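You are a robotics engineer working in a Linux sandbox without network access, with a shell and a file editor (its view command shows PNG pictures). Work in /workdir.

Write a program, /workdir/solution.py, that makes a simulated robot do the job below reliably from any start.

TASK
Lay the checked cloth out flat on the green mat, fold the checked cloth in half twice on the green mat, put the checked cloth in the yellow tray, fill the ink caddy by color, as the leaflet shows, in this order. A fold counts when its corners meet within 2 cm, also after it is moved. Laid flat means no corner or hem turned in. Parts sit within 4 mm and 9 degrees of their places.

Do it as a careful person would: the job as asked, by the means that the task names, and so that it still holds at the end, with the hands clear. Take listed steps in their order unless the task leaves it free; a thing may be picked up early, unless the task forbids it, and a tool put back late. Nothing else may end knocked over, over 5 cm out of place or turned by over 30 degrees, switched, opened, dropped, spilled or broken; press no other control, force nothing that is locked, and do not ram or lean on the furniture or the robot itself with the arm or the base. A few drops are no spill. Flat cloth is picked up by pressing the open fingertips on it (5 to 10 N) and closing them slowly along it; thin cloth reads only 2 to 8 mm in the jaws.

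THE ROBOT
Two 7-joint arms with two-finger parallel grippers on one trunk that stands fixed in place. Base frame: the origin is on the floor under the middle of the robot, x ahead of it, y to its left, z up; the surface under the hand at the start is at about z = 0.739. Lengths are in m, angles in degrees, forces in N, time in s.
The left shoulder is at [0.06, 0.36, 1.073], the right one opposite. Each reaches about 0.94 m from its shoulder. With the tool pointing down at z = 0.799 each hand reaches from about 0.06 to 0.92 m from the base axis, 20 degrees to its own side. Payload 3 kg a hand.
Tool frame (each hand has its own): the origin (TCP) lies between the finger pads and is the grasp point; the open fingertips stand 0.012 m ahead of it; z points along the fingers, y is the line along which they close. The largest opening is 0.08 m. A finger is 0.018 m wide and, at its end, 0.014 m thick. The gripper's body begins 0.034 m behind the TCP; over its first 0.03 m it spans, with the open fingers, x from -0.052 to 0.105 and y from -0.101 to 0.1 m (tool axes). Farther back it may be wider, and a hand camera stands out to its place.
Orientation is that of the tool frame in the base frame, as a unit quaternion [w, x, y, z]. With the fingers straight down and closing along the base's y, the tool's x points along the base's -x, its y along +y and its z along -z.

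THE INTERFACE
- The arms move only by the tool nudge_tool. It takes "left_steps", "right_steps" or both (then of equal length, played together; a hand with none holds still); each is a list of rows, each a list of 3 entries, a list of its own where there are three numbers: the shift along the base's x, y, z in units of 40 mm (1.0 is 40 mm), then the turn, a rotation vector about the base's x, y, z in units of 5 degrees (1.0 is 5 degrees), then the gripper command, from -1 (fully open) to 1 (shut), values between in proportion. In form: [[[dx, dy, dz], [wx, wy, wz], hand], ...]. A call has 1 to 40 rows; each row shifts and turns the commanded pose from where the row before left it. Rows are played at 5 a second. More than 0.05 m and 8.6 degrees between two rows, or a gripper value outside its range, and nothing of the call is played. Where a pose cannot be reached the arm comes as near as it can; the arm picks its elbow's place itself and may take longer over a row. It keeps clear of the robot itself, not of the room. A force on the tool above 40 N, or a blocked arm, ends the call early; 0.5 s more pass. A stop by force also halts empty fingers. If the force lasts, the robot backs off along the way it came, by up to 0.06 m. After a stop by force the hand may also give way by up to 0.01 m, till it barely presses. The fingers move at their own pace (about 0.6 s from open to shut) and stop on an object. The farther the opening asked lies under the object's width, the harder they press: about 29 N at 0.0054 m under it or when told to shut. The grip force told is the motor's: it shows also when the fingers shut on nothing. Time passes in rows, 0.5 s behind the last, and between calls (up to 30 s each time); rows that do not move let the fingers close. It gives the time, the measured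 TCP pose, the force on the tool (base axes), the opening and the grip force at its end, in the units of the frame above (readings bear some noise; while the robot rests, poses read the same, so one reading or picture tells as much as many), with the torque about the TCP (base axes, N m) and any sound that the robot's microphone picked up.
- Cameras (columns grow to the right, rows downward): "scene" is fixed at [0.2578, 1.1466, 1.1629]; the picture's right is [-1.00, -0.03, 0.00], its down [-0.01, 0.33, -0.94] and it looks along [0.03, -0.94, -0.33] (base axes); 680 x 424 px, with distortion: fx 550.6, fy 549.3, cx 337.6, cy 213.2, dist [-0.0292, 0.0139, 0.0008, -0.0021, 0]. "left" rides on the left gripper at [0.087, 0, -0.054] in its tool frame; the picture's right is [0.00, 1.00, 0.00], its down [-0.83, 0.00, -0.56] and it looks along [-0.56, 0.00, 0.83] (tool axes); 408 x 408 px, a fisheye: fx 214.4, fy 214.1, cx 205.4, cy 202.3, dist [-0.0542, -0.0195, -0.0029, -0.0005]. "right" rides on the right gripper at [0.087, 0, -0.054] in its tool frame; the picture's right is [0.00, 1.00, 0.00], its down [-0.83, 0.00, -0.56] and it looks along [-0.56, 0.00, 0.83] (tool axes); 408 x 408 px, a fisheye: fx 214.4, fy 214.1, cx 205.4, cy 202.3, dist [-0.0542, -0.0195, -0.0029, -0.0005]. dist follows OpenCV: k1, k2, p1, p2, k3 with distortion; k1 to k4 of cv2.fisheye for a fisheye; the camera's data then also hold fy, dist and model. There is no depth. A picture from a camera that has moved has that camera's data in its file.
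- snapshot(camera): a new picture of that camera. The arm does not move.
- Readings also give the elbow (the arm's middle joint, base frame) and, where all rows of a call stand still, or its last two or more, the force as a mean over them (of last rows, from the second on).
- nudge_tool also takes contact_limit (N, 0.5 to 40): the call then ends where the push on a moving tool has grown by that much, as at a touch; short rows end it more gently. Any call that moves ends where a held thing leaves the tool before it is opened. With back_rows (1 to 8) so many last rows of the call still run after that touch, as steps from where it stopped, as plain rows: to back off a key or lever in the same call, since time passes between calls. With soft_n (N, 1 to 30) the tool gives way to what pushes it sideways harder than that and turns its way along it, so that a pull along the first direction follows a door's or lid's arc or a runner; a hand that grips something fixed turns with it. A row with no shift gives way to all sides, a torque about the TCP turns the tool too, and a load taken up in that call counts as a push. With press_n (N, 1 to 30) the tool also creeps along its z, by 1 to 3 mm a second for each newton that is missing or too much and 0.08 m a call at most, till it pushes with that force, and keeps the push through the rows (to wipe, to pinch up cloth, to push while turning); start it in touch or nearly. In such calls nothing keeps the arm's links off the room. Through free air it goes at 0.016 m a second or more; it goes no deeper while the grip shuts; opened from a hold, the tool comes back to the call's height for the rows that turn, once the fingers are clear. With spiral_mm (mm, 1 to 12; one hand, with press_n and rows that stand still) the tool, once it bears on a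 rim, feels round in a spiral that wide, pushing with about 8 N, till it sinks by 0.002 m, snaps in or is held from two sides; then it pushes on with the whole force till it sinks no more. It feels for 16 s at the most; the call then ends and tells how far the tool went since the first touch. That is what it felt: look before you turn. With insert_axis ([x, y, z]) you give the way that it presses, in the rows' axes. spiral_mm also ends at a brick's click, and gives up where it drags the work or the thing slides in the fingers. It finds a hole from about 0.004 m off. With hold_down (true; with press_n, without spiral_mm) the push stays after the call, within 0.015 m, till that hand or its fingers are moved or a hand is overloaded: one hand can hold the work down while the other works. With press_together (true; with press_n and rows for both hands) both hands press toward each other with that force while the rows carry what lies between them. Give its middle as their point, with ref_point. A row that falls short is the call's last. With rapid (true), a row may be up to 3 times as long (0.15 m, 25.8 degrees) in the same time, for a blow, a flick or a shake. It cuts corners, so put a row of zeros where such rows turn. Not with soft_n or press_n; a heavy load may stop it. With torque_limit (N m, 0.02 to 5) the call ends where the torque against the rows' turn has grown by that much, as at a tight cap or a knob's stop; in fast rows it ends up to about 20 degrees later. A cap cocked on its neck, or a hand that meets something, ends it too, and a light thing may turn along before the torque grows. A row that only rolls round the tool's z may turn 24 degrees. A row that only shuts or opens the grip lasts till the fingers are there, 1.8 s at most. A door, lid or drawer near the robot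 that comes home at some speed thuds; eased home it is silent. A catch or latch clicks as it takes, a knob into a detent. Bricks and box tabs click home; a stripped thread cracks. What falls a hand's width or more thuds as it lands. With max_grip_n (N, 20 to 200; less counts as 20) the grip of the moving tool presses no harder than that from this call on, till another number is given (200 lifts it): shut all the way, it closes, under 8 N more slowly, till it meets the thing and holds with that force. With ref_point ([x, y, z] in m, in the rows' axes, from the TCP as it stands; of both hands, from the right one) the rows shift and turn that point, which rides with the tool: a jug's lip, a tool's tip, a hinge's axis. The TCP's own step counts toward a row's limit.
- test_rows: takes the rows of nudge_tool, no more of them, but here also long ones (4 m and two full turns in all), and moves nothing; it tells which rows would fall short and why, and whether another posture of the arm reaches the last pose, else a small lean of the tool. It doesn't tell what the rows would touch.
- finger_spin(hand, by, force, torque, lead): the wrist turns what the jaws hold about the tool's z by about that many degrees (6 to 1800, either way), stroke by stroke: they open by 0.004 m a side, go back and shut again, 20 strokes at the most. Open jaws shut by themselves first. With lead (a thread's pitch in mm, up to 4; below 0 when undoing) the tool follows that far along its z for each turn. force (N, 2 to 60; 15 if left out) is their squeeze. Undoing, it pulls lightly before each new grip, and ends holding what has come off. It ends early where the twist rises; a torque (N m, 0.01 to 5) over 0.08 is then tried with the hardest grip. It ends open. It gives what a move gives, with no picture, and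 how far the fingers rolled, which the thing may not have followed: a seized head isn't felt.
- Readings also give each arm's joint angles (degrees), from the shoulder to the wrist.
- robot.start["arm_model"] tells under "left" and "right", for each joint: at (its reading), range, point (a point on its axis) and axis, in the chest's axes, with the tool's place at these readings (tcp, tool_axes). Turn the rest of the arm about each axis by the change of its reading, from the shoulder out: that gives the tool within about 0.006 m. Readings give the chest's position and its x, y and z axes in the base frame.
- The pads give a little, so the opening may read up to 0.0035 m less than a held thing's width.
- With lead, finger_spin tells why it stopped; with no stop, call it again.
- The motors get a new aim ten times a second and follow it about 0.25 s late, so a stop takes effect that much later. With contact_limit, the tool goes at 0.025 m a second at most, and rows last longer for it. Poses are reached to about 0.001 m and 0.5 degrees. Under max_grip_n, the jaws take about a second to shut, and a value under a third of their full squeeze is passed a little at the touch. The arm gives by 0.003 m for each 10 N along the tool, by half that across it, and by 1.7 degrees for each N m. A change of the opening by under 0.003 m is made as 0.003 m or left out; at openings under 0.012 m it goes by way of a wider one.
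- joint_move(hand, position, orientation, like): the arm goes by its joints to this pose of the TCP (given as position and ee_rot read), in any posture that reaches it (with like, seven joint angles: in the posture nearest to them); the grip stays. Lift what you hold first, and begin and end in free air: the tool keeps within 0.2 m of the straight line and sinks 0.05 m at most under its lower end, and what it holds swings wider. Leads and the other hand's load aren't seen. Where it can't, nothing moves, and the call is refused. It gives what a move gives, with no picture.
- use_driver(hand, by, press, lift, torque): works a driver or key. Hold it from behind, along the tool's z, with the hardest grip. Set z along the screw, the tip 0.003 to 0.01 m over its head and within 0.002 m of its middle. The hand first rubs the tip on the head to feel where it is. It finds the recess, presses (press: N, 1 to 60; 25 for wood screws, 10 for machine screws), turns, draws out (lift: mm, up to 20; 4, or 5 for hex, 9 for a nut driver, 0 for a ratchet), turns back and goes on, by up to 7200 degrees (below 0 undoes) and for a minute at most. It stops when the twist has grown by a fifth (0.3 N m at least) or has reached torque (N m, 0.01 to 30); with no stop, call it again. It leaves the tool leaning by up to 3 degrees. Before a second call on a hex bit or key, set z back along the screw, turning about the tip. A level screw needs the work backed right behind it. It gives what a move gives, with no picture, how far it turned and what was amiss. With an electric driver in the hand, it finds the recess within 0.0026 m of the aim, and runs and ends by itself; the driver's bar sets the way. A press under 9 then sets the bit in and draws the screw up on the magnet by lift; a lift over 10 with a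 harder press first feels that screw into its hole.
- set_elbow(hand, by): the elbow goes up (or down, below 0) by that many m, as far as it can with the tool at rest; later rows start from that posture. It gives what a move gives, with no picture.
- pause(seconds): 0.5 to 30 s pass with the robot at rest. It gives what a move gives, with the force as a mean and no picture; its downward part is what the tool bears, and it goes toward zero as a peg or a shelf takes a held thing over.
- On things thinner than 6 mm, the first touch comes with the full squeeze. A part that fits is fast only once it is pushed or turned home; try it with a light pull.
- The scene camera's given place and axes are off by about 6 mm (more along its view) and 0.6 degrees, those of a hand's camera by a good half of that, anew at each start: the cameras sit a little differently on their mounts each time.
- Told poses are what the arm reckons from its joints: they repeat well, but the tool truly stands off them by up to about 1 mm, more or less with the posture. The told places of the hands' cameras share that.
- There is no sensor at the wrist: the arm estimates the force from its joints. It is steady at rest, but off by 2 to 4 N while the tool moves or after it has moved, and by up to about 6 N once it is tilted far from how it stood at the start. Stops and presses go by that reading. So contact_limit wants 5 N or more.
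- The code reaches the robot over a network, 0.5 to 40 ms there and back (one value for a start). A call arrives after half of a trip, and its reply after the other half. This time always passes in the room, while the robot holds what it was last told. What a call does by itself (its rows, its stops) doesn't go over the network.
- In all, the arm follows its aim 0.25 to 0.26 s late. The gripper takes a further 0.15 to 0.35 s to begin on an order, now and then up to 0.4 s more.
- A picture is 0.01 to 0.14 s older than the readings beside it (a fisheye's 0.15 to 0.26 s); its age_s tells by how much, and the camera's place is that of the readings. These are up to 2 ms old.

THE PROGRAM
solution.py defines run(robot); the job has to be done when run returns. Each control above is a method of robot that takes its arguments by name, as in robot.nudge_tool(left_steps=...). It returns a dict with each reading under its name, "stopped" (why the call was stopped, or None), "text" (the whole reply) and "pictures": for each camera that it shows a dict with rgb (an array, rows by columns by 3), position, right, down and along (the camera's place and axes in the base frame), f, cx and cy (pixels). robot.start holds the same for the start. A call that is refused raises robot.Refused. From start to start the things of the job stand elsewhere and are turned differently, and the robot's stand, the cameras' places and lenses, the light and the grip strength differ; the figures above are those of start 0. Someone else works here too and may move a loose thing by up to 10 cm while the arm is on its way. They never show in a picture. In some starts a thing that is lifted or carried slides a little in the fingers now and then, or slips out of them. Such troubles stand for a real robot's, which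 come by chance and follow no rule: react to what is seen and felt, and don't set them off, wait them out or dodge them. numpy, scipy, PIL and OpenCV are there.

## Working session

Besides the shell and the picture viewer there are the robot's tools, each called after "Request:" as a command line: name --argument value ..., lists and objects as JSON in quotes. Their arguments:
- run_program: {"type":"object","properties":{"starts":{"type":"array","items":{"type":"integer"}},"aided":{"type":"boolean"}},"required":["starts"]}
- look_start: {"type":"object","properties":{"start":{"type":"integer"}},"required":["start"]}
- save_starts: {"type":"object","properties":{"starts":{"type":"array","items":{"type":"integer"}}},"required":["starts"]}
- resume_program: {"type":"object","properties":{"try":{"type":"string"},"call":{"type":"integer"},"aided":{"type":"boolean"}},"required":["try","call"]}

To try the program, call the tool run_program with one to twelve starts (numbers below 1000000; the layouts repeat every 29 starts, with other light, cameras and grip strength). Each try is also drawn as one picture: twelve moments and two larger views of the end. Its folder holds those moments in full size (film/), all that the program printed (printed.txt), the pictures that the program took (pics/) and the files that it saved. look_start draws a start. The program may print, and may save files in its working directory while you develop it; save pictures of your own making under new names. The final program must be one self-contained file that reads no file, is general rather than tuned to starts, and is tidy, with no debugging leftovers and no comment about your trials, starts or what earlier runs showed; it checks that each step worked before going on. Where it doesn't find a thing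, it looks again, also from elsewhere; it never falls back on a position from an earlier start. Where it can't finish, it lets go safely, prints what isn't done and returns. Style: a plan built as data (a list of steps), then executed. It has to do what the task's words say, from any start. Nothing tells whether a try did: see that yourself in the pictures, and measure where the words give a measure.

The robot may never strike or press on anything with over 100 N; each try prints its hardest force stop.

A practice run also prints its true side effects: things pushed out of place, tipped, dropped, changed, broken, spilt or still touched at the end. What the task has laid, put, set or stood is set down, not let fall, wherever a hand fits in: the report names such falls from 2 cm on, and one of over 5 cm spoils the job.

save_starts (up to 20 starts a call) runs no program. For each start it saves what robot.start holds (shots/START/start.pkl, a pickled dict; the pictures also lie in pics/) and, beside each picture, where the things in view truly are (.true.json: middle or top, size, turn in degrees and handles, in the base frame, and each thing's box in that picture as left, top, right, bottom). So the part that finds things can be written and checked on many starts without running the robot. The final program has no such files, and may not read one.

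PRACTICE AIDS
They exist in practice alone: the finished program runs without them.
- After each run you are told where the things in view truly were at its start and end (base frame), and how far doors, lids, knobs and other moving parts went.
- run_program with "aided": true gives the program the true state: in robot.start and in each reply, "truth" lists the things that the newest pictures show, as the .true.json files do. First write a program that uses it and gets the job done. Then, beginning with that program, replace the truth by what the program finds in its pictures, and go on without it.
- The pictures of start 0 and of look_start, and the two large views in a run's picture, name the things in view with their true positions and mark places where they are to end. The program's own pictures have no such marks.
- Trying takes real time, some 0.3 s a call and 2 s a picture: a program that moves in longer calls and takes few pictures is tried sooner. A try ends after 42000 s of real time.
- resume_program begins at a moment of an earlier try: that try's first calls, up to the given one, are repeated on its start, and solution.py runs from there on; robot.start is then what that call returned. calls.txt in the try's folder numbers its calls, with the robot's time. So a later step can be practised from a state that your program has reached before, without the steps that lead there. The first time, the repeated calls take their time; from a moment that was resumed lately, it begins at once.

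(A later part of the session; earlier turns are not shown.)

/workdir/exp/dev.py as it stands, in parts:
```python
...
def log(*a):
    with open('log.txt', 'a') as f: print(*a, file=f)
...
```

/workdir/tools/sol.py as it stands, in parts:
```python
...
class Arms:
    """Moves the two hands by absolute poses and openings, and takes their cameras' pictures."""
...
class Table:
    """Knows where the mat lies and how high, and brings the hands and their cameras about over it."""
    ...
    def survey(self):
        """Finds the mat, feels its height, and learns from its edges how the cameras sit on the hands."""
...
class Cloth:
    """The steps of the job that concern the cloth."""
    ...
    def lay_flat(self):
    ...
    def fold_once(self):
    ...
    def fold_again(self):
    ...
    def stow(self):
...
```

```bash
cd /workdir && cat exp/dev.py exp/e20.py tools/build.sh tools/lg.sh tools/sn.py tools/t4.py tools/common.py exp/lib1.py; ls runs | tail -20
```

```text
# ---- development hooks
import pickle, os, time, sys, traceback
_T0 = time.time(); _N = [0]; TRUTH = {}
np.set_printoptions(precision=4, suppress=True, linewidth=200)
def log(*a):
    with open('log.txt', 'a') as f: print(*a, file=f)
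_picture = Arms.picture
def _pic(self, hand):
    o = self.robot.snapshot(camera=hand)
    for t in o.get('truth') or []: TRUTH.setdefault(t['name'], {}).update(t)
    p = Picture(o["pictures"][hand], self.pose(hand), self.opening(hand), self.mount[hand])
    names = [f.name for f in traceback.extract_stack()[:-1] if f.filename == __file__ or 'solution' in f.filename]
    names = [n for n in names if n not in ('run', 'look_at', 'look_from', '<listcomp>', '<lambda>', '_w')]
    _N[0] += 1; p.number = _N[0]
    pickle.dump(dict(o, tool=(p.tool.p, p.tool.r.as_quat()), opening=p.opening, mount=self.mount[hand], clock=self.state['clock'], table=getattr(self, 'tab', None) and self.tab.mat and (self.tab.mat.centre, self.tab.mat.size, self.tab.mat.yaw, self.tab.mat_z)),
                open('snap%03d_%s_%s.pkl' % (_N[0], hand[0], '.'.join(names[-2:])), 'wb'))
    return p
Arms.picture = _pic
_play = Arms.play
def _pl(self, tracks, **k):
    s = _play(self, tracks, **k)
    extra = [l for l in self.state['text'].split('\n') if not l.startswith(('left_', 'right_', 'chest', 'clock', 'left joints', 'right joints'))]
    with open('moves.txt', 'a') as f:
        print('%.1f' % self.state['clock'], '%.0f' % (time.time() - _T0), '.'.join(x.name for x in traceback.extract_stack()[-5:-1]), k, *[(h, len(t), t[-1][0].p, self.pose(h).p, '%.1f' % self.pose(h).gap(t[-1][0])[1], self.opening(h), self.state[h + '_gripper_force'], self.state[h + '_contact_force'], self.state[h + '_joint angles']) for h, t in tracks.items()], extra, file=f)
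    if extra and 'as much as was asked' not in extra[0]: log('   !! %.1f' % self.state['clock'], '.'.join(x.name for x in traceback.extract_stack()[-5:-1]), ' | '.join(extra)[:170])
    return s
Arms.play = _pl
_tinit = Table.__init__
def _ti(self, arms): _tinit(self, arms); arms.tab = self
Table.__init__ = _ti
_survey = Table.survey
def _sv(self):
    key = '/workdir/exp/cal_%s.pkl' % os.getcwd().split('start')[-1]
    if self.arms.robot.start.get('clock', 1) > 0:
        c, s, y, self.mat_z, self.arms.mount = pickle.load(open(key, 'rb')); self.mat = Rect(c, s, y)
        self.arms.asked_opening = {h: self.arms.opening(h) if self.arms.state[h + '_gripper_force'] < 2 else 0 for h in HANDS}
        return
    _survey(self)
    pickle.dump((self.mat.centre, self.mat.size, self.mat.yaw, self.mat_z, self.arms.mount), open(key, 'wb'))
    log('survey', self.mat, '%.4f' % self.mat_z, self.arms.mount, TRUTH.get('green mat'))
Table.survey = _sv
def true_cloth():
    return np.array(TRUTH['checked cloth']['own_corners']) if 'checked cloth' in TRUTH else None
def mm(v): return str((np.asarray(v) * 1000).round().astype(int).tolist()).replace(' ', '')
def variant():
    k = int(open('/workdir/exp/k').read()); open('/workdir/exp/k', 'w').write(str(k + 1)); return k
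def scene(a, tag='', focus=None, zoom=70, quietly=False):
    o = a.robot.snapshot(camera='scene')
    for t in o.get('truth') or []: TRUTH.setdefault(t['name'], {}).update(t)
    _N[0] += 1
    c = TRUTH.get('checked cloth')
    if focus is None and c: focus = np.array(c['centre']) + [0, 0, 0.02]
    pickle.dump(dict(o, focus=focus, zoom=zoom), open('snap%03d_s_%s.pkl' % (_N[0], tag), 'wb'))
    if c and tag and not quietly: log('  #%d %s' % (_N[0], tag), (true_cloth() * 1000).round().astype(int).tolist(), 'top', c['top_z'], 'open', c['lies_open'])
    return true_cloth()
def quiet(f):
    def _w(robot):
        try: f(robot)
        except Exception as e:
            open('crash.txt', 'w').write(traceback.format_exc()); print('CRASH', repr(e), [(x.name, x.lineno) for x in traceback.extract_tb(e.__traceback__)[-4:]])
    return _w
def fold_report():
    c = true_cloth() * 1000; o = TRUTH['checked cloth']['lies_open']
    D = np.linalg.norm(c[:, None] - c, axis=-1); P = np.linalg.norm((c[:, None] - c)[..., :2], axis=-1)
    if D.max() < 90: return 'ALL4 3d %.0f xy %.0f' % (D.max(), P.max())
    for pairs in (((0, 1), (3, 2)), ((0, 3), (1, 2))):
        if max(D[p] for p in pairs) < 90: return 'HALF ' + str([(c[i] - c[j]).round().astype(int).tolist() for i, j in pairs])
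    return 'sides ' + str([int(D[i, i - 1]) for i in range(4)])
def watch(cls, name, pic=True):
    f = getattr(cls, name)
    def _w(self, *a, **k):
        try: return f(self, *a, **k)
        finally:
            ar = self.arms
            aided = 'truth' in ar.robot.start
            if aided: scene(ar, name, quietly=True)
            log('%.0f' % ar.state['clock'], 'c%d' % _CALLS[0], '#%d' % _N[0], name, *[round(ar.opening(h) * 1000, 1) for h in HANDS if 0 < ar.opening(h) < 0.012], *([fold_report(), 'top %.0f' % (1000 * (TRUTH['checked cloth']['top_z'] - ar.tab.mat_z)), TRUTH['checked cloth']['lies_open']] if aided else []))
    setattr(cls, name, _w)
_CALLS = [0]
_ainit = Arms.__init__
class _Counted:
    def __init__(s, r): s._r = r
    def __getattr__(s, n):
        v = getattr(s._r, n)
        if n in ('start', 'Refused'): return v
        _CALLS[0] += 1; return v
def _ai(self, robot): _ainit(self, _Counted(robot))
Arms.__init__ = _ai
_sinit = Sight.__init__
def _si(self, table, pictures, *a, **k):
    _sinit(self, table, pictures, *a, **k); r = self.rect
    log('   sight', [p.number for p in pictures], 'at', mm(table.mat.local(r.centre)), 'size', mm(r.size), 'yaw %.1f' % (r.yaw - table.mat.yaw), 'area %.2f' % (self.area / CLOTH_SIDE ** 2), 'gaps', mm(self.corner_gaps()))
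Sight.__init__ = _si
_follow = Sight.follow
def _fo(self, frame, outline):
    m = _follow(self, frame, outline); log('   follow', mm(frame.local(m.world([0.15, 0])) - [0.15, 0]), '%.1f' % (m.yaw - frame.yaw)); return m
Sight.follow = _fo
for _n in ('pinch', 'unpleat', 'pat', 'slide'): watch(Fingers, _n)
for _n in ('unroll_hem', 'stow', 'strip_off_laundry'): watch(Cloth, _n)
def run(robot):
    a=Arms(robot);t=Table(a);t.survey();c=Cloth(t);log('call',_CALLS)
    c.lay_flat();c.look_at_mat()
#!/bin/bash
# build.sh [extra files appended]
cd /workdir; cat src/*.py "$@" > solution.py; cat src/*.py > tools/sol.py
if [ $# -gt 0 ]; then echo 'run = quiet(run)' >> solution.py; fi
python3 -m py_compile solution.py
#!/bin/bash
cd /workdir; for d in runs/$1*; do echo == $d; grep -v ^survey $d/log.txt | grep -E "${2:-.}" | cut -c1-170; done
import sys
from common import *
# usage: sn.py [-s size] [-c cols] run[,n,n-m..] ...
args=sys.argv[1:];size=300;cols=4
while args[0].startswith('-'):
    if args[0]=='-s': size=int(args[1])
    if args[0]=='-c': cols=int(args[1])
    args=args[2:]
ims=[]
for run in args:
  run,*sel=run.split(',')
  S=set()
  for s in sel:
    a,*b=s.split('-');S|=set(range(int(a),int(b[0] if b else a)+1))
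  for n,o in snaps(run):
    if S and int(n.split('_')[0]) not in S: continue
    im=pic(o)['rgb']
    if im.shape[1]>500:
        c=o.get('focus')
        if c is None: im=im[80:340,130:390]
        else:
            u,v=project(pic(o),c).astype(int);r=o.get('zoom',110);u=np.clip(u,r,680-r);v=np.clip(v,r,424-r);im=im[v-r:v+r,u-r:u+r]
    else: im=im[::-1,::-1]
    ims.append(lab(cv2.resize(im,(size,size),interpolation=cv2.INTER_AREA if im.shape[0]>size else cv2.INTER_CUBIC),n[:size//10]))
save('a',grid(ims,cols))
from common import *
from sol import *
def P(o):
    p=Picture(pic(o),Pose(o['tool'][0],Rotation.from_quat(o['tool'][1])),o['opening'],o['mount']);return p
def TB(o):
    t=Table(None);c,s,y,t.mat_z=o['table'];t.mat=Rect(c,s,y);return t
if __name__=='__main__':
  ims=[]
  for n,o in [x for x in snaps('023') if x[0][:3]=='011']+[x for x in snaps('036') if x[0][:3]=='012']:
    p=P(o);t=TB(o)
    g=Grid(Rect(t.mat.world([0.03,0.36]),np.array([0.56,0.62]),t.mat.yaw),0.003)
    rgb,seen=plan_view([p],g,t.z)
    rgb=without_cast(rgb,seen&(t.mat.inset(g.xy)<0)&(t.mat.local(g.xy)[...,0]>-0.19))
    r=redness(rgb);y=yellowness(rgb)
    v=np.dstack([np.where(r>0.3,255,np.where(r>0.1,130,0)),np.where(y>0.2,255,np.where(y>0.1,130,0)),(greenness(rgb)>0.12)*255]).astype(np.uint8)*seen[...,None]
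    ims+=[np.clip(rgb,0,255).astype(np.uint8)[::-1,::-1],v[::-1,::-1]]
  save('a',grid(ims,6))
import pickle,json,numpy as np,cv2
def load(s): return pickle.load(open(f'/workdir/shots/{s}/start.pkl','rb'))
def truth(s):
    out={}
    for c in ('scene','left','right'):
        for t in json.load(open(f'/workdir/shots/{s}/pics/000_{c}.true.json'))['things']:
            out.setdefault(t['name'],{}).update({k:v for k,v in t.items() if k!='box'})
    return out
def save(n,im): cv2.imwrite('/workdir/v/'+n+'.png',im[...,::-1] if im.ndim==3 else im)
def grid(ims,nc):
    h=max(i.shape[0] for i in ims);w=max(i.shape[1] for i in ims)
    nr=-(-len(ims)//nc);G=np.zeros((nr*h,nc*w,3),np.uint8)
    for k,i in enumerate(ims):
        if i.ndim==2:i=np.dstack([i]*3)
        G[k//nc*h:k//nc*h+i.shape[0],k%nc*w:k%nc*w+i.shape[1]]=i
    return G
def lab(im,t):
    im=np.ascontiguousarray(im).copy();cv2.putText(im,str(t),(4,16),0,0.55,(0,0,0),3);cv2.putText(im,str(t),(4,16),0,0.55,(255,255,0),1);return im
import glob,os
def snaps(run):
    return [(os.path.basename(f)[4:-4],pickle.load(open(f,'rb'))) for f in sorted(glob.glob(f'/workdir/runs/{run}*/snap*.pkl'))]
def pic(o): return list(o['pictures'].values())[0]
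def project(p,P):
    d=np.asarray(P,float)-p['position'];x=d@np.array(p['right']);y=d@np.array(p['down']);z=d@np.array(p['along'])
    k=p['dist']
    if p['model']=='fisheye':
        r=np.hypot(x,y)+1e-12;t=np.arctan2(r,z);td=t*(1+k[0]*t**2+k[1]*t**4+k[2]*t**6+k[3]*t**8);td=np.where(t>1.35,9,td)
        u=x/r*td;v=y/r*td
    else:
        z=np.maximum(z,1e-3);a=x/z;b=y/z;r2=a*a+b*b;f=1+k[0]*r2+k[1]*r2**2
        u=a*f+2*k[2]*a*b+k[3]*(r2+2*a*a);v=b*f+k[2]*(r2+2*b*b)+2*k[3]*a*b
    return np.stack([p['cx']+p['f']*u,p['cy']+p['fy']*v],-1)
def plane(p,c,ex,ey,w,h,res):
    a=(np.arange(int(w/res))*res-w/2);b=(np.arange(int(h/res))*res-h/2)
    P=np.array(c)+a[None,:,None]*np.array(ex)+b[:,None,None]*np.array(ey)
    uv=project(p,P).astype(np.float32)
    return cv2.remap(p['rgb'],uv[...,0],uv[...,1],cv2.INTER_CUBIC)
def top(p,c,w,h,res): return plane(p,c,[0,-1,0],[-1,0,0],w,h,res)
def setup(robot):
    a=Arms(robot);t=Table(a);t.survey();a.state=robot.pause(seconds=0.5);return a,t
def grab(t,T,w,tilt=3,f=8,gap=0.004,share=0.5,hover=0.02,hold=1,lean=0):
    """T: hand -> (edge point, inward unit vector, yaw)"""
    a=t.arms;U={h:at(v[1],0) for h,v in T.items()}
    P={h:Pose(at(v[0][:2]+U[h][:2]*(w/2-gap),t.mat_z+FINGERTIP),turn(np.cross(U[h],UP),tilt)*facing(v[2],lean)) for h,v in T.items()}
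    t.travel({h:P[h].raised(hover) for h in T},w,clearance=0.07)
    for h in T: a.touch_down(h,P[h].raised(-0.012))
    for k in range(4):
        n=max(1,int(w/0.0039));A={}
        for h in T:
            p=a.pose(h);tr=[(p,w)]*2
            for i in range(1,n+1): tr+=[(p.shifted(U[h]*w*share*i/n),w*(1-i/n))]*(1+hold)
            A[h]=tr
        if not a.play(A,press_n=f): break
        w=max(a.opening(h) for h in T)
    log('grab',[(a.pose(h).p,a.opening(h),a.state[h+'_gripper_force']) for h in T])
def arc(p0,p1,H,n=24):
    return [Pose(p0.towards(p1,(1-np.cos(np.pi*s))/2).p+UP*np.sin(np.pi*s)*H,p0.towards(p1,s).r) for s in np.arange(1,n+1)/n]
def side_cam(t,h,xy,yaw,dist=0.3,height=0.16,lean=40):
    r=facing(yaw,lean);eye=at(xy-heading(yaw)*dist,t.z+height)
    t.travel({h:Pose(eye-r.apply([0.087,0,-0.054]),r)},0.08)
def pat(t,h,xy,yaw=0,w=0.0,f=10,hover=0.04):
    a=t.arms;P=Pose(at(xy,t.mat_z+FINGERTIP),facing(yaw))
    t.travel({h:P.raised(hover)},w,clearance=0.055)
    a.glide({h:P.raised(0.008)},0.06)
    a.touch_down(h,P.raised(-0.008),f);log('pat',a.pose(h).p,a.state[h+'_contact_force'])
    a.lift([h],hover)
def rub(t,h,xy,d,yaw=0,w=0.0,f=5,hover=0.03,height=None):
    a=t.arms;P=Pose(at(xy,t.mat_z+FINGERTIP),facing(yaw))
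    t.travel({h:P.raised(hover)},w,clearance=0.04)
    a.glide({h:P.raised(0.008)},0.06)
    n=max(2,int(np.linalg.norm(d)/0.003))
    if height is None:
        a.touch_down(h,P.raised(-0.008),5);p=a.pose(h)
        a.play({h:[(p,w)]*2+[(p.shifted(at(d,0)*i/n),w) for i in range(1,n+1)]},press_n=f)
    else:
        a.move({h:P.raised(height)},0.02);p=P.raised(height)
        a.play({h:[(p.shifted(at(d,0)*i/n),w) for i in range(1,n+1)]})
    log('rub',d,f,height,p.p,a.pose(h).p,a.state[h+'_contact_force'])
    a.lift([h],hover)
024_start0
025_start0
026_start0
027_start0
028_start0
029_start0
030_start0
031_start0
032_start0
033_start0
034_start0
035_start0
036_start15
036_start20
036_start4
037_start27
037_start7
037_start9
038_start27
038_start9
```

View /workdir/start0/pics/000_scene.png

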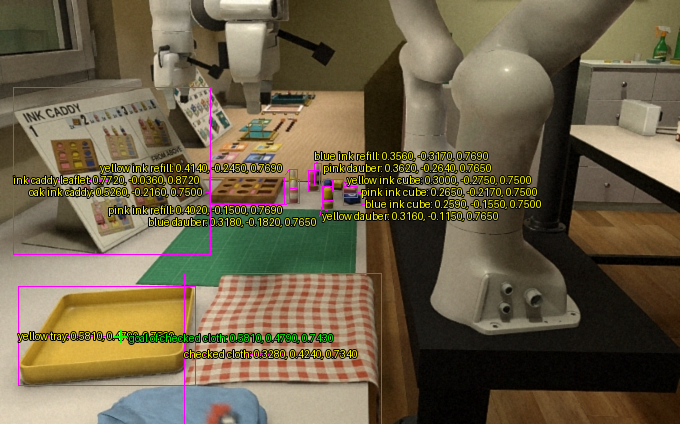

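```bash
cd /workdir && cat > exp/e21.py <<'E'
def run(robot):
    a=Arms(robot);t=Table(a);t.survey();c=Cloth(t);log('call',_CALLS)
    c.lay_flat();c.fold_once();c.fold_again();c.stow()
E
tools/build.sh exp/dev.py exp/e21.py
```

```text
(no output)
```

Request:
run_program --starts '[0,1,3,5,7,8]' --aided true

```text
start 0: the program ran to its end; ended at 60 s after 38 calls; force stops 2, the hardest at 51 N; side effects: none; picture: runs/039_start0/film.png
truly, at the start (base frame, m): checked cloth middle [0.328, 0.424, 0.734], its own corners [[0.221, 0.569, 0.667], [0.217, 0.268, 0.691], [0.48, 0.283, 0.742], [0.459, 0.585, 0.74]], 89% lying open; green mat top [0.433, 0.11, 0.741], turned -91.0 degrees; yellow tray top [0.581, 0.479, 0.743], turned -79.0 degrees; pink ink cube middle [0.265, -0.217, 0.75], turned -97.0 degrees; pink dauber middle [0.362, -0.264, 0.765], turned -29.0 degrees; pink ink refill middle [0.402, -0.15, 0.769], turned -87.0 degrees; yellow ink cube middle [0.3, -0.275, 0.75], turned 171.0 degrees; yellow dauber middle [0.316, -0.115, 0.765], turned -15.0 degrees; yellow ink refill middle [0.414, -0.245, 0.769], turned -78.0 degrees; blue ink cube middle [0.259, -0.155, 0.75], turned 32.0 degrees; blue dauber middle [0.318, -0.182, 0.765], turned -92.0 degrees; blue ink refill middle [0.356, -0.317, 0.769], turned -41.0 degrees; ink caddy leaflet middle [0.772, -0.036, 0.872], turned -104.0 degrees; oak ink caddy middle [0.526, -0.216, 0.75], turned -91.0 degrees; yellow tray middle [0.581, 0.479, 0.753], turned -79.0 degrees
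truly, at the end (base frame, m): checked cloth middle [0.329, 0.42, 0.735], its own corners [[0.215, 0.56, 0.666], [0.209, 0.26, 0.704], [0.483, 0.285, 0.742], [0.457, 0.584, 0.74]], 89% lying open; green mat top [0.433, 0.11, 0.741], turned -91.0 degrees; yellow tray top [0.581, 0.479, 0.743], turned -79.0 degrees; pink ink cube middle [0.265, -0.217, 0.75], turned -97.0 degrees; pink dauber middle [0.362, -0.264, 0.765], turned -29.0 degrees; pink ink refill middle [0.402, -0.15, 0.769], turned -87.0 degrees; yellow ink cube middle [0.3, -0.275, 0.75], turned 171.0 degrees; yellow dauber middle [0.316, -0.115, 0.765], turned -15.0 degrees; yellow ink refill middle [0.414, -0.245, 0.769], turned -78.0 degrees; blue ink cube middle [0.259, -0.155, 0.75], turned 32.0 degrees; blue dauber middle [0.318, -0.182, 0.765], turned -92.0 degrees; blue ink refill middle [0.356, -0.317, 0.769], turned -41.0 degrees; yellow tray middle [0.581, 0.479, 0.753], turned -79.0 degrees; folded blue baby t-shirt middle [0.432, 0.698, 0.749]; oak ink caddy middle [0.526, -0.216, 0.75], turned -91.0 degrees; folded blue baby t-shirt middle [0.438, 0.704, 0.768]
CRASH Trouble('the cloth slipped from the fingers') [('run', 1058), ('lay_flat', 853), ('draw_onto_mat', 841), ('draw', 747)]

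start 1: the program ran to its end; ended at 55 s after 38 calls; force stops 4, the hardest at 59 N; side effects: none; picture: runs/039_start1/film.png
truly, at the start (base frame, m): checked cloth middle [0.368, 0.483, 0.728], its own corners [[0.255, 0.632, 0.669], [0.271, 0.331, 0.674], [0.52, 0.344, 0.736], [0.498, 0.645, 0.734]], 88% lying open; green mat top [0.493, 0.154, 0.735], turned -87.0 degrees; yellow tray top [0.636, 0.489, 0.737], turned -98.0 degrees; pink ink cube middle [0.346, -0.169, 0.744], turned 147.0 degrees; pink dauber middle [0.404, -0.158, 0.759], turned 121.0 degrees; pink ink refill middle [0.467, -0.12, 0.763], turned -83.0 degrees; yellow ink cube middle [0.329, -0.251, 0.744], turned -7.0 degrees; yellow dauber middle [0.39, -0.102, 0.759], turned -155.0 degrees; yellow ink refill middle [0.459, -0.168, 0.763], turned -171.0 degrees; blue ink cube middle [0.455, -0.219, 0.744], turned 49.0 degrees; blue dauber middle [0.397, -0.262, 0.759], turned -72.0 degrees; blue ink refill middle [0.464, -0.279, 0.763], turned -136.0 degrees; yellow tray middle [0.636, 0.489, 0.747], turned -98.0 degrees; oak ink caddy middle [0.605, -0.166, 0.744], turned -87.0 degrees; folded blue baby t-shirt middle [0.462, 0.747, 0.762]
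truly, at the end (base frame, m): checked cloth middle [0.366, 0.482, 0.727], its own corners [[0.253, 0.632, 0.668], [0.272, 0.33, 0.672], [0.517, 0.343, 0.736], [0.497, 0.641, 0.734]], 85% lying open; green mat top [0.493, 0.154, 0.735], turned -87.0 degrees; yellow tray top [0.636, 0.489, 0.737], turned -98.0 degrees; pink ink cube middle [0.346, -0.169, 0.744], turned 147.0 degrees; pink dauber middle [0.404, -0.158, 0.759], turned 121.0 degrees; pink ink refill middle [0.467, -0.12, 0.763], turned -83.0 degrees; yellow ink cube middle [0.329, -0.251, 0.744], turned -7.0 degrees; yellow dauber middle [0.39, -0.102, 0.759], turned -155.0 degrees; yellow ink refill middle [0.459, -0.168, 0.763], turned -171.0 degrees; blue ink cube middle [0.455, -0.219, 0.744], turned 49.0 degrees; blue dauber middle [0.397, -0.262, 0.759], turned -72.0 degrees; blue ink refill middle [0.464, -0.279, 0.763], turned -136.0 degrees; yellow tray middle [0.636, 0.489, 0.747], turned -98.0 degrees; folded blue baby t-shirt middle [0.457, 0.741, 0.743]; folded blue baby t-shirt middle [0.462, 0.747, 0.762]; oak ink caddy middle [0.605, -0.166, 0.744], turned -87.0 degrees
CRASH Trouble('the cloth slipped from the fingers') [('run', 1058), ('lay_flat', 853), ('draw_onto_mat', 841), ('draw', 747)]

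start 3: the program ran to its end; ended at 114 s after 64 calls; force stops 0; side effects: none; picture: runs/039_start3/film.png
truly, at the start (base frame, m): checked cloth middle [0.618, 0.273, 0.731], its own corners [[0.529, 0.449, 0.682], [0.5, 0.151, 0.663], [0.731, 0.099, 0.741], [0.784, 0.397, 0.738]], 86% lying open; green mat top [0.689, -0.094, 0.739], turned -97.0 degrees; yellow tray top [0.88, 0.222, 0.741], turned -109.0 degrees; pink ink cube middle [0.485, -0.4, 0.747], turned -158.0 degrees; pink dauber middle [0.611, -0.484, 0.763], turned 113.0 degrees; pink ink refill middle [0.617, -0.405, 0.767], turned 163.0 degrees; yellow ink cube middle [0.472, -0.463, 0.747], turned 125.0 degrees; yellow dauber middle [0.621, -0.361, 0.763], turned 176.0 degrees; yellow ink refill middle [0.545, -0.464, 0.767], turned 87.0 degrees; blue ink cube middle [0.533, -0.348, 0.747], turned -96.0 degrees; blue dauber middle [0.569, -0.409, 0.763], turned -173.0 degrees; blue ink refill middle [0.641, -0.309, 0.767], turned 3.0 degrees; yellow tray middle [0.88, 0.222, 0.751], turned -109.0 degrees; oak ink caddy middle [0.749, -0.428, 0.748], turned -97.0 degrees
truly, at the end (base frame, m): checked cloth middle [0.68, -0.077, 0.743], its own corners [[0.602, 0.11, 0.74], [0.512, -0.175, 0.74], [0.803, -0.138, 0.74], [0.768, 0.039, 0.743]], 72% lying open; green mat top [0.689, -0.094, 0.739], turned -97.0 degrees; yellow tray top [0.88, 0.222, 0.741], turned -109.0 degrees; pink ink cube middle [0.485, -0.4, 0.747], turned -158.0 degrees; pink dauber middle [0.611, -0.484, 0.763], turned 113.0 degrees; pink ink refill middle [0.617, -0.405, 0.767], turned 163.0 degrees; yellow ink cube middle [0.472, -0.463, 0.747], turned 125.0 degrees; yellow dauber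 middle [0.621, -0.361, 0.763], turned 176.0 degrees; yellow ink refill middle [0.545, -0.464, 0.767], turned 87.0 degrees; blue ink cube middle [0.533, -0.348, 0.747], turned -96.0 degrees; blue dauber middle [0.569, -0.409, 0.763], turned -173.0 degrees; blue ink refill middle [0.641, -0.309, 0.767], turned 3.0 degrees; ink caddy leaflet middle [0.981, -0.297, 0.87], turned -95.0 degrees; oak ink caddy middle [0.749, -0.428, 0.748], turned -97.0 degrees; yellow tray middle [0.88, 0.222, 0.751], turned -109.0 degrees
CRASH Trouble('the cloth does not lie flat') [('_w', 1014), ('run', 1058), ('fold_once', 904)]

start 5: the program ran to its end; ended at 133 s after 71 calls; force stops 0; side effects: ink cloth is still touched; picture: runs/039_start5/film.png
truly, at the start (base frame, m): checked cloth middle [0.365, 0.325, 0.732], its own corners [[0.281, 0.491, 0.668], [0.256, 0.192, 0.665], [0.488, 0.16, 0.743], [0.519, 0.461, 0.741]], 83% lying open; green mat top [0.449, -0.013, 0.742], turned -96.0 degrees; yellow tray top [0.659, 0.288, 0.744], turned -105.0 degrees; pink ink cube middle [0.335, -0.282, 0.75], turned 35.0 degrees; pink dauber middle [0.379, -0.371, 0.766], turned 0.0 degrees; pink ink refill middle [0.405, -0.255, 0.77], turned 51.0 degrees; yellow ink cube middle [0.23, -0.397, 0.75], turned 109.0 degrees; yellow dauber middle [0.276, -0.313, 0.766], turned -92.0 degrees; yellow ink refill middle [0.304, -0.402, 0.77], turned 77.0 degrees; blue ink cube middle [0.276, -0.242, 0.75], turned -88.0 degrees; blue dauber middle [0.33, -0.348, 0.766], turned 88.0 degrees; blue ink refill middle [0.223, -0.264, 0.77], turned -114.0 degrees; ink caddy leaflet middle [0.771, -0.235, 0.873], turned -90.0 degrees; oak ink caddy middle [0.512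, -0.346, 0.751], turned -96.0 degrees; yellow tray middle [0.659, 0.288, 0.754], turned -105.0 degrees
truly, at the end (base frame, m): checked cloth middle [0.441, 0.015, 0.744], its own corners [[0.304, 0.185, 0.743], [0.287, -0.096, 0.751], [0.558, -0.153, 0.743], [0.605, 0.143, 0.743]], 96% lying open; green mat top [0.449, -0.013, 0.742], turned -96.0 degrees; yellow tray top [0.659, 0.288, 0.744], turned -105.0 degrees; pink ink cube middle [0.335, -0.282, 0.75], turned 35.0 degrees; pink dauber middle [0.379, -0.371, 0.766], turned 0.0 degrees; pink ink refill middle [0.405, -0.255, 0.77], turned 51.0 degrees; yellow ink cube middle [0.23, -0.397, 0.75], turned 109.0 degrees; yellow dauber middle [0.276, -0.313, 0.766], turned -92.0 degrees; yellow ink refill middle [0.304, -0.402, 0.77], turned 77.0 degrees; blue ink cube middle [0.276, -0.242, 0.75], turned -88.0 degrees; blue dauber middle [0.33, -0.348, 0.766], turned 88.0 degrees; blue ink refill middle [0.223, -0.264, 0.77], turned -114.0 degrees; oak ink caddy middle [0.512, -0.346, 0.751], turned -96.0 degrees; yellow tray middle [0.659, 0.288, 0.754], turned -105.0 degrees
CRASH Trouble('the fingers did not catch the edge') [('_w', 1014), ('run', 1058), ('fold_once', 909), ('fold', 871)]

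start 7: the program ran to its end; ended at 166 s after 95 calls; force stops 0; side effects: none; picture: runs/039_start7/film.png
truly, at the start (base frame, m): checked cloth middle [0.627, 0.322, 0.735], its own corners [[0.534, 0.498, 0.689], [0.515, 0.198, 0.665], [0.743, 0.151, 0.744], [0.79, 0.45, 0.742]], 86% lying open; green mat top [0.715, -0.021, 0.743], turned -94.0 degrees; yellow tray top [0.883, 0.296, 0.745], turned -95.0 degrees; pink ink cube middle [0.62, -0.446, 0.752], turned -3.0 degrees; pink dauber middle [0.556, -0.293, 0.767], turned -155.0 degrees; pink ink refill middle [0.558, -0.361, 0.771], turned -154.0 degrees; yellow ink cube middle [0.538, -0.417, 0.752], turned -50.0 degrees; yellow dauber middle [0.646, -0.24, 0.767], turned 27.0 degrees; yellow ink refill middle [0.625, -0.372, 0.771], turned -96.0 degrees; blue ink cube middle [0.67, -0.396, 0.752], turned -172.0 degrees; blue dauber middle [0.661, -0.32, 0.767], turned 61.0 degrees; blue ink refill middle [0.673, -0.448, 0.771], turned -91.0 degrees; oak ink caddy middle [0.787, -0.352, 0.752], turned -94.0 degrees
truly, at the end (base frame, m): checked cloth middle [0.779, 0.002, 0.746], its own corners [[0.887, 0.126, 0.751], [0.821, -0.156, 0.747], [0.826, -0.15, 0.744], [0.864, 0.147, 0.744]], 52% lying open; green mat top [0.715, -0.021, 0.743], turned -94.0 degrees; yellow tray top [0.883, 0.296, 0.745], turned -95.0 degrees; pink ink cube middle [0.62, -0.446, 0.752], turned -3.0 degrees; pink dauber middle [0.556, -0.293, 0.767], turned -155.0 degrees; pink ink refill middle [0.558, -0.361, 0.771], turned -154.0 degrees; yellow ink cube middle [0.538, -0.417, 0.752], turned -50.0 degrees; yellow dauber middle [0.646, -0.24, 0.767], turned 27.0 degrees; yellow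 ink refill middle [0.625, -0.372, 0.771], turned -96.0 degrees; blue ink cube middle [0.67, -0.396, 0.752], turned -172.0 degrees; blue dauber middle [0.661, -0.32, 0.767], turned 61.0 degrees; blue ink refill middle [0.673, -0.448, 0.771], turned -91.0 degrees; yellow tray middle [0.883, 0.296, 0.755], turned -95.0 degrees; ink caddy leaflet middle [1.033, -0.088, 0.874], turned -102.0 degrees; oak ink caddy middle [0.787, -0.352, 0.752], turned -94.0 degrees; folded blue baby t-shirt middle [0.75, 0.566, 0.751]
CRASH Trouble('a hand cannot reach its goal') [('fold', 868), ('hover', 710), ('travel', 505), ('move', 367)]

start 8: the program ran to its end; ended at 231 s after 134 calls; force stops 1, the hardest at 48 N; side effects: none; picture: runs/039_start8/film.png
truly, at the start (base frame, m): checked cloth middle [0.363, 0.378, 0.737], its own corners [[0.259, 0.538, 0.681], [0.272, 0.236, 0.667], [0.502, 0.226, 0.747], [0.503, 0.529, 0.745]], 84% lying open; green mat top [0.494, 0.043, 0.746], turned -88.0 degrees; yellow tray top [0.642, 0.406, 0.748], turned -98.0 degrees; pink ink cube middle [0.347, -0.26, 0.755], turned -90.0 degrees; pink dauber middle [0.471, -0.352, 0.77], turned -20.0 degrees; pink ink refill middle [0.468, -0.221, 0.774], turned -158.0 degrees; yellow ink cube middle [0.337, -0.377, 0.755], turned -72.0 degrees; yellow dauber middle [0.403, -0.217, 0.77], turned -149.0 degrees; yellow ink refill middle [0.386, -0.36, 0.774], turned -98.0 degrees; blue ink cube middle [0.346, -0.193, 0.755], turned -11.0 degrees; blue dauber middle [0.47, -0.271, 0.77], turned -74.0 degrees; blue ink refill middle [0.56, -0.392, 0.774], turned -82.0 degrees; oak ink caddy middle [0.603, -0.278, 0.755], turned -88.0 degrees; ink caddy leaflet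 middle [0.85, -0.051, 0.877], turned -99.0 degrees; yellow tray middle [0.642, 0.406, 0.758], turned -98.0 degrees
truly, at the end (base frame, m): checked cloth middle [0.632, 0.398, 0.753], its own corners [[0.689, 0.305, 0.76], [0.685, 0.312, 0.751], [0.678, 0.311, 0.749], [0.676, 0.322, 0.76]], 26% lying open; green mat top [0.494, 0.043, 0.746], turned -88.0 degrees; yellow tray top [0.642, 0.406, 0.748], turned -98.0 degrees; pink ink cube middle [0.347, -0.26, 0.755], turned -90.0 degrees; pink dauber middle [0.471, -0.352, 0.77], turned -20.0 degrees; pink ink refill middle [0.468, -0.221, 0.774], turned -158.0 degrees; yellow ink cube middle [0.337, -0.377, 0.755], turned -72.0 degrees; yellow dauber middle [0.403, -0.217, 0.77], turned -149.0 degrees; yellow ink refill middle [0.386, -0.36, 0.774], turned -98.0 degrees; blue ink cube middle [0.346, -0.193, 0.755], turned -11.0 degrees; blue dauber middle [0.47, -0.271, 0.77], turned -74.0 degrees; blue ink refill middle [0.56, -0.392, 0.774], turned -82.0 degrees; yellow tray middle [0.642, 0.406, 0.758], turned -98.0 degrees; folded blue baby t-shirt middle [0.467, 0.636, 0.773]; folded blue baby t-shirt middle [0.462, 0.63, 0.754]; oak ink caddy middle [0.603, -0.278, 0.755], turned -88.0 degrees
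```

```bash
cd /workdir && tools/lg.sh 039
```

```text
== runs/039_start0
call [26]
   sight [11] at [-75,309] size [220,297] yaw 3.1 area 0.72 gaps [7,9,1,4]
   !! 50.6 lay_flat.draw_onto_mat._w.pinch stops so far: 1, the hardest at 51 N | stopped in row 5 (left hand): the force on the tool passed its limit at 51 N (the readin
   !! 52.1 lay_flat.draw_onto_mat._w.pinch stops so far: 2, the hardest at 51 N | stopped in row 3 (left hand): the force on the tool passed its limit at 48 N (the readin
   !! 57.6 lay_flat.draw_onto_mat._w.pinch stops so far: 2, the hardest at 51 N
   !! 58.5 _w.pinch.move.glide stops so far: 2, the hardest at 51 N
58 c37 #12 pinch sides [254, 302, 277, 300] top 10 0.89
   !! 59.9 draw_onto_mat.draw.move.glide stops so far: 2, the hardest at 51 N
== runs/039_start1
call [25]
   sight [11] at [-77,331] size [217,296] yaw 0.5 area 0.72 gaps [3,3,6,3]
   !! 48.4 lay_flat.draw_onto_mat._w.pinch stops so far: 1, the hardest at 52 N | stopped in row 4 (left hand): the force on the tool passed its limit at 52 N (the readin
   !! 50.3 lay_flat.draw_onto_mat._w.pinch stops so far: 2, the hardest at 52 N | stopped in row 5 (left hand): the force on the tool passed its limit at 46 N (the readin
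   !! 51.8 lay_flat.draw_onto_mat._w.pinch stops so far: 3, the hardest at 59 N | stopped in row 4 (left hand): the force on the tool passed its limit at 59 N (the readin
   !! 53.2 lay_flat.draw_onto_mat._w.pinch stops so far: 4, the hardest at 59 N | stopped in row 3 (left hand): the force on the tool passed its limit at 45 N (the readin
   !! 54.1 _w.pinch.move.glide stops so far: 4, the hardest at 59 N
54 c37 #12 pinch sides [252, 302, 253, 298] top 6 0.85
   !! 55.4 draw_onto_mat.draw.move.glide stops so far: 4, the hardest at 59 N
== runs/039_start3
call [26]
   sight [11] at [-77,349] size [219,297] yaw -3.0 area 0.72 gaps [1,3,10,2]
62 c38 #12 pinch 1.9 sides [256, 302, 243, 274] top 26 0.79
86 c47 #13 unpleat sides [179, 302, 291, 185] top 29 0.72
   !! 93.2 lay_flat.draw_onto_mat._w.pat left hand out of reach, approached as far as the arm can: row 21 (row 21: the arm is stretched; short by 0.01 m and 0.0 degrees)
93 c50 #14 pat sides [179, 303, 293, 185] top 29 0.72
   sight [15] at [-4,60] size [262,253] yaw -14.2 area 0.70 gaps [57,27,15,5]
110 c61 #16 slide sides [180, 298, 293, 180] top 30 0.72
   sight [17] at [-10,28] size [266,255] yaw -11.8 area 0.71 gaps [70,1,3,29]
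== runs/039_start5
call [26]
   sight [11] at [-79,319] size [212,297] yaw 0.2 area 0.70 gaps [2,2,5,2]
64 c37 #12 pinch 2.2 sides [246, 302, 241, 292] top 23 0.79
92 c46 #13 unpleat sides [273, 303, 298, 298] top 28 0.99
99 c49 #14 pat sides [277, 303, 298, 299] top 26 1.0
   sight [15] at [2,36] size [295,301] yaw -18.4 area 0.98 gaps [18,1,6,4]
112 c59 #16 slide sides [302, 302, 293, 298] top 13 1.0
   sight [17] at [-12,29] size [299,302] yaw -3.3 area 1.01 gaps [2,4,6,5]
133 c71 #18 pinch 2.2 sides [303, 281, 277, 299] top 25 0.96
== runs/039_start7
call [26]
   sight [11] at [-78,325] size [217,299] yaw -3.3 area 0.72 gaps [1,5,12,5]
64 c38 #12 pinch 1.9 sides [266, 302, 240, 292] top 41 0.82
78 c47 #13 unpleat sides [302, 302, 296, 296] top 14 1.0
86 c50 #14 pat sides [302, 302, 297, 296] top 8 1.0
   sight [15] at [-16,22] size [300,303] yaw -14.4 area 1.01 gaps [3,1,14,5]
98 c60 #16 slide sides [303, 302, 294, 299] top 16 1.0
   sight [17] at [-14,28] size [300,305] yaw -2.5 area 1.01 gaps [4,3,1,6]
119 c73 #18 pinch 2.5 2.1 sides [268, 278, 281, 299] top 31 0.89
   sight [19, 20] at [54,28] size [164,290] yaw -0.7 area 0.54 gaps [4,5,2,5]
   follow [-1,-1] 1.2
135 c80 #21 unroll_hem HALF [[22, -22, 10], [-6, -7, 3]] top 23 0.52
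154 c87 #22 pat HALF [[23, -21, 7], [-5, -6, 3]] top 15 0.52
   sight [23, 24] at [64,23] size [154,303] yaw -6.8 area 0.52 gaps [3,4,3,3]
   !! 163.5 hover.travel.move.glide right hand out of reach, approached as far as the arm can: row 14 (row 14: the arm would meet the other arm; short by 0.004 m and 0.0 
   !! 165.0 hover.travel.move.glide right hand out of reach, approached as far as the arm can: row 1 (row 1: the arm would meet the other arm; short by 0.02 m and 1.0 deg
   !! 165.7 hover.travel.move.glide right hand out of reach, approached as far as the arm can: row 1 (row 1: the arm would meet the other arm; short by 0.021 m and 1.0 de
== runs/039_start8
call [26]
   sight [11] at [-80,332] size [211,298] yaw -1.2 area 0.70 gaps [1,2,6,5]
   !! 50.0 lay_flat.draw_onto_mat._w.pinch stops so far: 1, the hardest at 48 N | stopped in row 5 (left hand): the force on the tool passed its limit at 48 N (the readin
   !! 57.9 lay_flat.draw_onto_mat._w.pinch stops so far: 1, the hardest at 48 N
   !! 58.8 _w.pinch.move.glide stops so far: 1, the hardest at 48 N
59 c36 #12 pinch 1.8 sides [252, 302, 238, 293] top 19 0.79
   !! 60.1 draw_onto_mat.draw.move.glide stops so far: 1, the hardest at 48 N
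   !! 62.0 draw_onto_mat.draw.move.glide stops so far: 1, the hardest at 48 N
   !! 64.1 draw_onto_mat.draw.move.glide stops so far: 1, the hardest at 48 N
   !! 66.6 draw_onto_mat.draw.move.glide stops so far: 1, the hardest at 48 N
   !! 67.3 unpleat.land.move.glide stops so far: 1, the hardest at 48 N
   !! 68.8 unpleat.land.touch_down.glide stops so far: 1, the hardest at 48 N | stopped in row 5 (left hand): the force on the tool changed by as much as was asked; the c
   !! 71.7 lay_flat.draw_onto_mat._w.unpleat stops so far: 1, the hardest at 48 N
   !! 72.5 unpleat.lift.move.glide stops so far: 1, the hardest at 48 N
72 c45 #13 unpleat sides [215, 302, 302, 299] top 38 0.92
   !! 73.7 hover.travel.move.glide stops so far: 1, the hardest at 48 N
   !! 79.4 lay_flat.draw_onto_mat._w.pat stops so far: 1, the hardest at 48 N
79 c48 #14 pat sides [220, 302, 302, 299] top 39 0.93
   !! 80.7 look_from.travel.move.glide stops so far: 1, the hardest at 48 N
   !! 83.0 look_from.travel.move.glide stops so far: 1, the hardest at 48 N
   sight [15] at [2,37] size [284,298] yaw -22.0 area 0.90 gaps [57,1,12,12]
   !! 85.5 hover.travel.move.glide stops so far: 1, the hardest at 48 N
   !! 86.8 hover.travel.move.glide stops so far: 1, the hardest at 48 N
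   !! 87.7 slide.land.move.glide stops so far: 1, the hardest at 48 N
   !! 89.3 slide.land.touch_down.glide stops so far: 1, the hardest at 48 N | stopped in row 5 (left hand): the force on the tool changed by as much as was asked; the com
   !! 91.6 run.lay_flat._w.slide stops so far: 1, the hardest at 48 N
   !! 92.4 slide.lift.move.glide stops so far: 1, the hardest at 48 N
92 c58 #16 slide sides [303, 302, 288, 297] top 13 1.0
   !! 93.7 look_from.travel.move.glide stops so far: 1, the hardest at 48 N
   !! 95.5 look_from.travel.move.glide stops so far: 1, the hardest at 48 N
   sight [17] at [-6,29] size [295,299] yaw -6.5 area 0.98 gaps [3,4,9,6]
   !! 99.3 fold_once.travel.move.glide stops so far: 1, the hardest at 48 N
   !! 100.8 hover.travel.move.glide stops so far: 1, the hardest at 48 N
   !! 102.1 hover.travel.move.glide stops so far: 1, the hardest at 48 N
   !! 103.0 pinch.land.move.glide stops so far: 1, the hardest at 48 N
   !! 104.4 pinch.land.touch_down.glide stops so far: 1, the hardest at 48 N | stopped in row 5 (left hand): the force on the tool changed by as much as was asked; the co
   !! 105.8 pinch.land.touch_down.glide stops so far: 1, the hardest at 48 N | stopped in row 4 (right hand): the force on the tool changed by as much as was asked; the c
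   !! 111.5 fold_once.fold._w.pinch stops so far: 1, the hardest at 48 N
   !! 112.4 _w.pinch.move.glide stops so far: 1, the hardest at 48 N
112 c70 #18 pinch 2.5 2.2 sides [274, 283, 272, 297] top 28 0.9
   !! 115.5 run.fold_once.fold.carry stops so far: 1, the hardest at 48 N
   sight [19, 20] at [60,21] size [171,293] yaw -4.1 area 0.58 gaps [0,10,4,10]
   follow [2,3] 1.5
   !! 118.4 run.fold_once.fold.carry stops so far: 1, the hardest at 48 N
   !! 122.1 fold_once.fold._w.unroll_hem stops so far: 1, the hardest at 48 N
   !! 123.4 unroll_hem.lift.move.glide stops so far: 1, the hardest at 48 N
123 c77 #21 unroll_hem HALF [[23, -9, 0], [12, 1, 2]] top 21 0.52
   !! 124.2 make_room.travel.move.glide stops so far: 1, the hardest at 48 N
   !! 128.1 make_room.travel.move.glide stops so far: 1, the hardest at 48 N
   !! 131.6 hover.travel.move.glide stops so far: 1, the hardest at 48 N
   !! 149.7 run.fold_once._w.pat stops so far: 1, the hardest at 48 N
150 c84 #22 pat HALF [[25, -8, 0], [10, 1, 2]] top 14 0.52
   !! 151.0 look_from.travel.move.glide stops so far: 1, the hardest at 48 N
   !! 152.9 look_from.travel.move.glide stops so far: 1, the hardest at 48 N
   !! 155.0 look_from.travel.move.glide stops so far: 1, the hardest at 48 N
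   sight [23, 24] at [75,22] size [150,294] yaw -7.7 area 0.50 gaps [3,6,3,1]
   !! 156.5 hover.travel.move.glide stops so far: 1, the hardest at 48 N
   !! 157.8 hover.travel.move.glide stops so far: 1, the hardest at 48 N
   !! 158.7 pinch.land.move.glide stops so far: 1, the hardest at 48 N
   !! 160.2 pinch.land.touch_down.glide stops so far: 1, the hardest at 48 N | stopped in row 5 (left hand): the force on the tool changed by as much as was asked; the co
   !! 165.8 fold_again.fold._w.pinch stops so far: 1, the hardest at 48 N | stopped in row 26 (left hand): the held thing left the tool; the commanded pose is now the mea
   !! 167.9 fold_again.fold._w.pinch stops so far: 1, the hardest at 48 N
   !! 168.9 _w.pinch.move.glide stops so far: 1, the hardest at 48 N
169 c97 #25 pinch 3.6 HALF [[22, 9, 2], [10, 0, 2]] top 32 0.47
   !! 172.0 run.fold_again.fold.carry stops so far: 1, the hardest at 48 N
   sight [26] at [82,-10] size [157,244] yaw -11.4 area 0.39 gaps [7,58,3,9]
   follow [6,6] 0.9
   !! 174.8 run.fold_again.fold.carry stops so far: 1, the hardest at 48 N
   !! 178.3 fold_again.fold._w.unroll_hem stops so far: 1, the hardest at 48 N
   !! 179.6 unroll_hem.lift.move.glide stops so far: 1, the hardest at 48 N
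180 c103 #27 unroll_hem ALL4 3d 29 xy 26 top 32 0.27
   !! 181.2 hover.travel.move.glide stops so far: 1, the hardest at 48 N
   !! 194.2 run.fold_again._w.pat stops so far: 1, the hardest at 48 N
194 c107 #28 pat ALL4 3d 23 xy 22 top 21 0.27
   !! 195.5 look_from.travel.move.glide stops so far: 1, the hardest at 48 N
   !! 198.4 look_from.travel.move.glide stops so far: 1, the hardest at 48 N
   !! 199.8 look_from.travel.move.glide stops so far: 1, the hardest at 48 N
   !! 202.3 look_from.travel.move.glide stops so far: 1, the hardest at 48 N
   sight [31] at [64,-71] size [150,151] yaw -5.4 area 0.26 gaps [3,3,3,3]
   !! 203.8 hover.travel.move.glide stops so far: 1, the hardest at 48 N
   !! 205.1 hover.travel.move.glide stops so far: 1, the hardest at 48 N
   !! 206.0 pinch.land.move.glide stops so far: 1, the hardest at 48 N
   !! 207.6 pinch.land.touch_down.glide stops so far: 1, the hardest at 48 N | stopped in row 5 (left hand): the force on the tool changed by as much as was asked; the co
   !! 210.9 _w.stow._w.pinch stops so far: 1, the hardest at 48 N | stopped in row 14 (left hand): the held thing left the tool; the commanded pose is now the measured on
   !! 213.0 _w.stow._w.pinch stops so far: 1, the hardest at 48 N
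   !! 214.4 _w.pinch.move.glide stops so far: 1, the hardest at 48 N
   !! 215.1 _w.pinch.move.glide stops so far: 1, the hardest at 48 N
215 c123 #32 pinch 4.0 ALL4 3d 24 xy 23 top 37 0.24
   !! 216.8 stow.draw.move.glide stops so far: 1, the hardest at 48 N
   !! 220.5 stow.draw.move.glide stops so far: 1, the hardest at 48 N
   !! 222.4 stow.draw.move.glide stops so far: 1, the hardest at 48 N
   !! 224.7 stow.draw.move.glide stops so far: 1, the hardest at 48 N
   !! 226.2 stow.draw.move.glide stops so far: 1, the hardest at 48 N
   !! 227.5 _w.run._w.stow stops so far: 1, the hardest at 48 N
   !! 228.8 stow.lift.move.glide stops so far: 1, the hardest at 48 N
   !! 229.5 look_from.travel.move.glide stops so far: 1, the hardest at 48 N
   !! 231.0 look_from.travel.move.glide stops so far: 1, the hardest at 48 N
   sight [33] at [151,351] size [143,145] yaw -15.6 area 0.23 gaps [3,2,0,1]
231 c134 #34 stow ALL4 3d 21 xy 21 top 27 0.26
```

```bash
cd /workdir && sed -i "s/not l.startswith(('left_',/not l.startswith(('stops so far', 'left_',/" exp/dev.py && grep -E "draw_onto|pinch" runs/039_start1/moves.txt | cut -c1-520; cd tools; python3 sn.py -s 330 039_start0,11,12 039_start1,11,12 039_start3,11-15,17 039_start8,13,15
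```

```text
45.2 25 pinch.land.move.glide {} ('left', 2, array([0.4295, 0.4202, 0.7539]), array([0.4297, 0.4192, 0.7547]), '0.3', 0.0437, 0.0, [1.8, 0.4, 0.1], [-14.0, 20.2, 2.2, 157.0, -10.3, 2.7, -43.5]) []
46.8 27 pinch.land.touch_down.glide {'contact_limit': 5.0} ('left', 8, array([0.4295, 0.4202, 0.7329]), array([0.4302, 0.4205, 0.7463]), '0.2', 0.0437, 0.0, [0.4, 0.6, 3.9], [-13.3, 22.1, 1.4, 156.3, -10.7, 1.7, -43.5]) ["stopped in row 5 (left hand): the force on the tool changed by as much as was asked; the commanded pose now lies on the row's line, as far along as the tool got"]
48.4 31 lay_flat.draw_onto_mat._w.pinch {'press_n': 8} ('left', 26, array([0.4302, 0.4205, 0.7463]), array([0.4299, 0.4201, 0.7463]), '0.1', 0.0397, 0.0, [2.2, -0.3, 4.1], [-12.6, 22.0, 0.8, 156.4, -10.8, 1.6, -43.1]) ['stops so far: 1, the hardest at 52 N', 'stopped in row 4 (left hand): the force on the tool passed its limit at 52 N (the readings are from after the stop); the commanded pose is now the measured one']
50.3 34 lay_flat.draw_onto_mat._w.pinch {'press_n': 8} ('left', 24, array([0.4299, 0.4201, 0.7463]), array([0.4302, 0.4201, 0.7462]), '0.1', 0.0317, 0.7, [0.6, 0.1, 3.3], [-12.8, 22.1, 1.0, 156.3, -10.8, 1.6, -43.2]) ['stops so far: 2, the hardest at 52 N', 'stopped in row 5 (left hand): the force on the tool passed its limit at 46 N (the readings are from after the stop); the commanded pose is now the measured one']
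51.8 37 lay_flat.draw_onto_mat._w.pinch {'press_n': 8} ('left', 20, array([0.4302, 0.4201, 0.7462]), array([0.4304, 0.4197, 0.7467]), '0.1', 0.0277, 0.0, [0.3, 0.7, 0.1], [-12.8, 22.0, 1.1, 156.3, -10.8, 1.7, -43.1]) ['stops so far: 3, the hardest at 59 N', 'stopped in row 4 (left hand): the force on the tool passed its limit at 59 N (the readings are from after the stop); the commanded pose is now the measured one']
53.2 40 lay_flat.draw_onto_mat._w.pinch {'press_n': 8} ('left', 18, array([0.4304, 0.4197, 0.7467]), array([0.4309, 0.4196, 0.7464]), '0.1', 0.0239, 0.5, [-0.7, 0.0, 5.1], [-12.8, 22.1, 1.0, 156.2, -10.8, 1.6, -43.1]) ['stops so far: 4, the hardest at 59 N', 'stopped in row 3 (left hand): the force on the tool passed its limit at 45 N (the readings are from after the stop); the commanded pose is now the measured one']
54.1 40 _w.pinch.move.glide {} ('left', 2, array([0.4309, 0.4196, 0.7564]), array([0.4307, 0.4198, 0.7556]), '0.0', 0.0, 27.4, [-0.2, -0.2, 1.7], [-13.6, 20.0, 1.9, 156.9, -10.7, 3.1, -43.3]) ['stops so far: 4, the hardest at 59 N']
55.4 42 draw_onto_mat.draw.move.glide {} ('left', 4, array([0.427 , 0.4224, 0.7838]), array([0.4274, 0.4225, 0.7848]), '0.2', 0.0, 27.2, [1.0, 1.0, 1.6], [-58.4, 20.6, 37.2, 163.1, -12.0, -6.3, -53.8]) ['stops so far: 4, the hardest at 59 N']
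```

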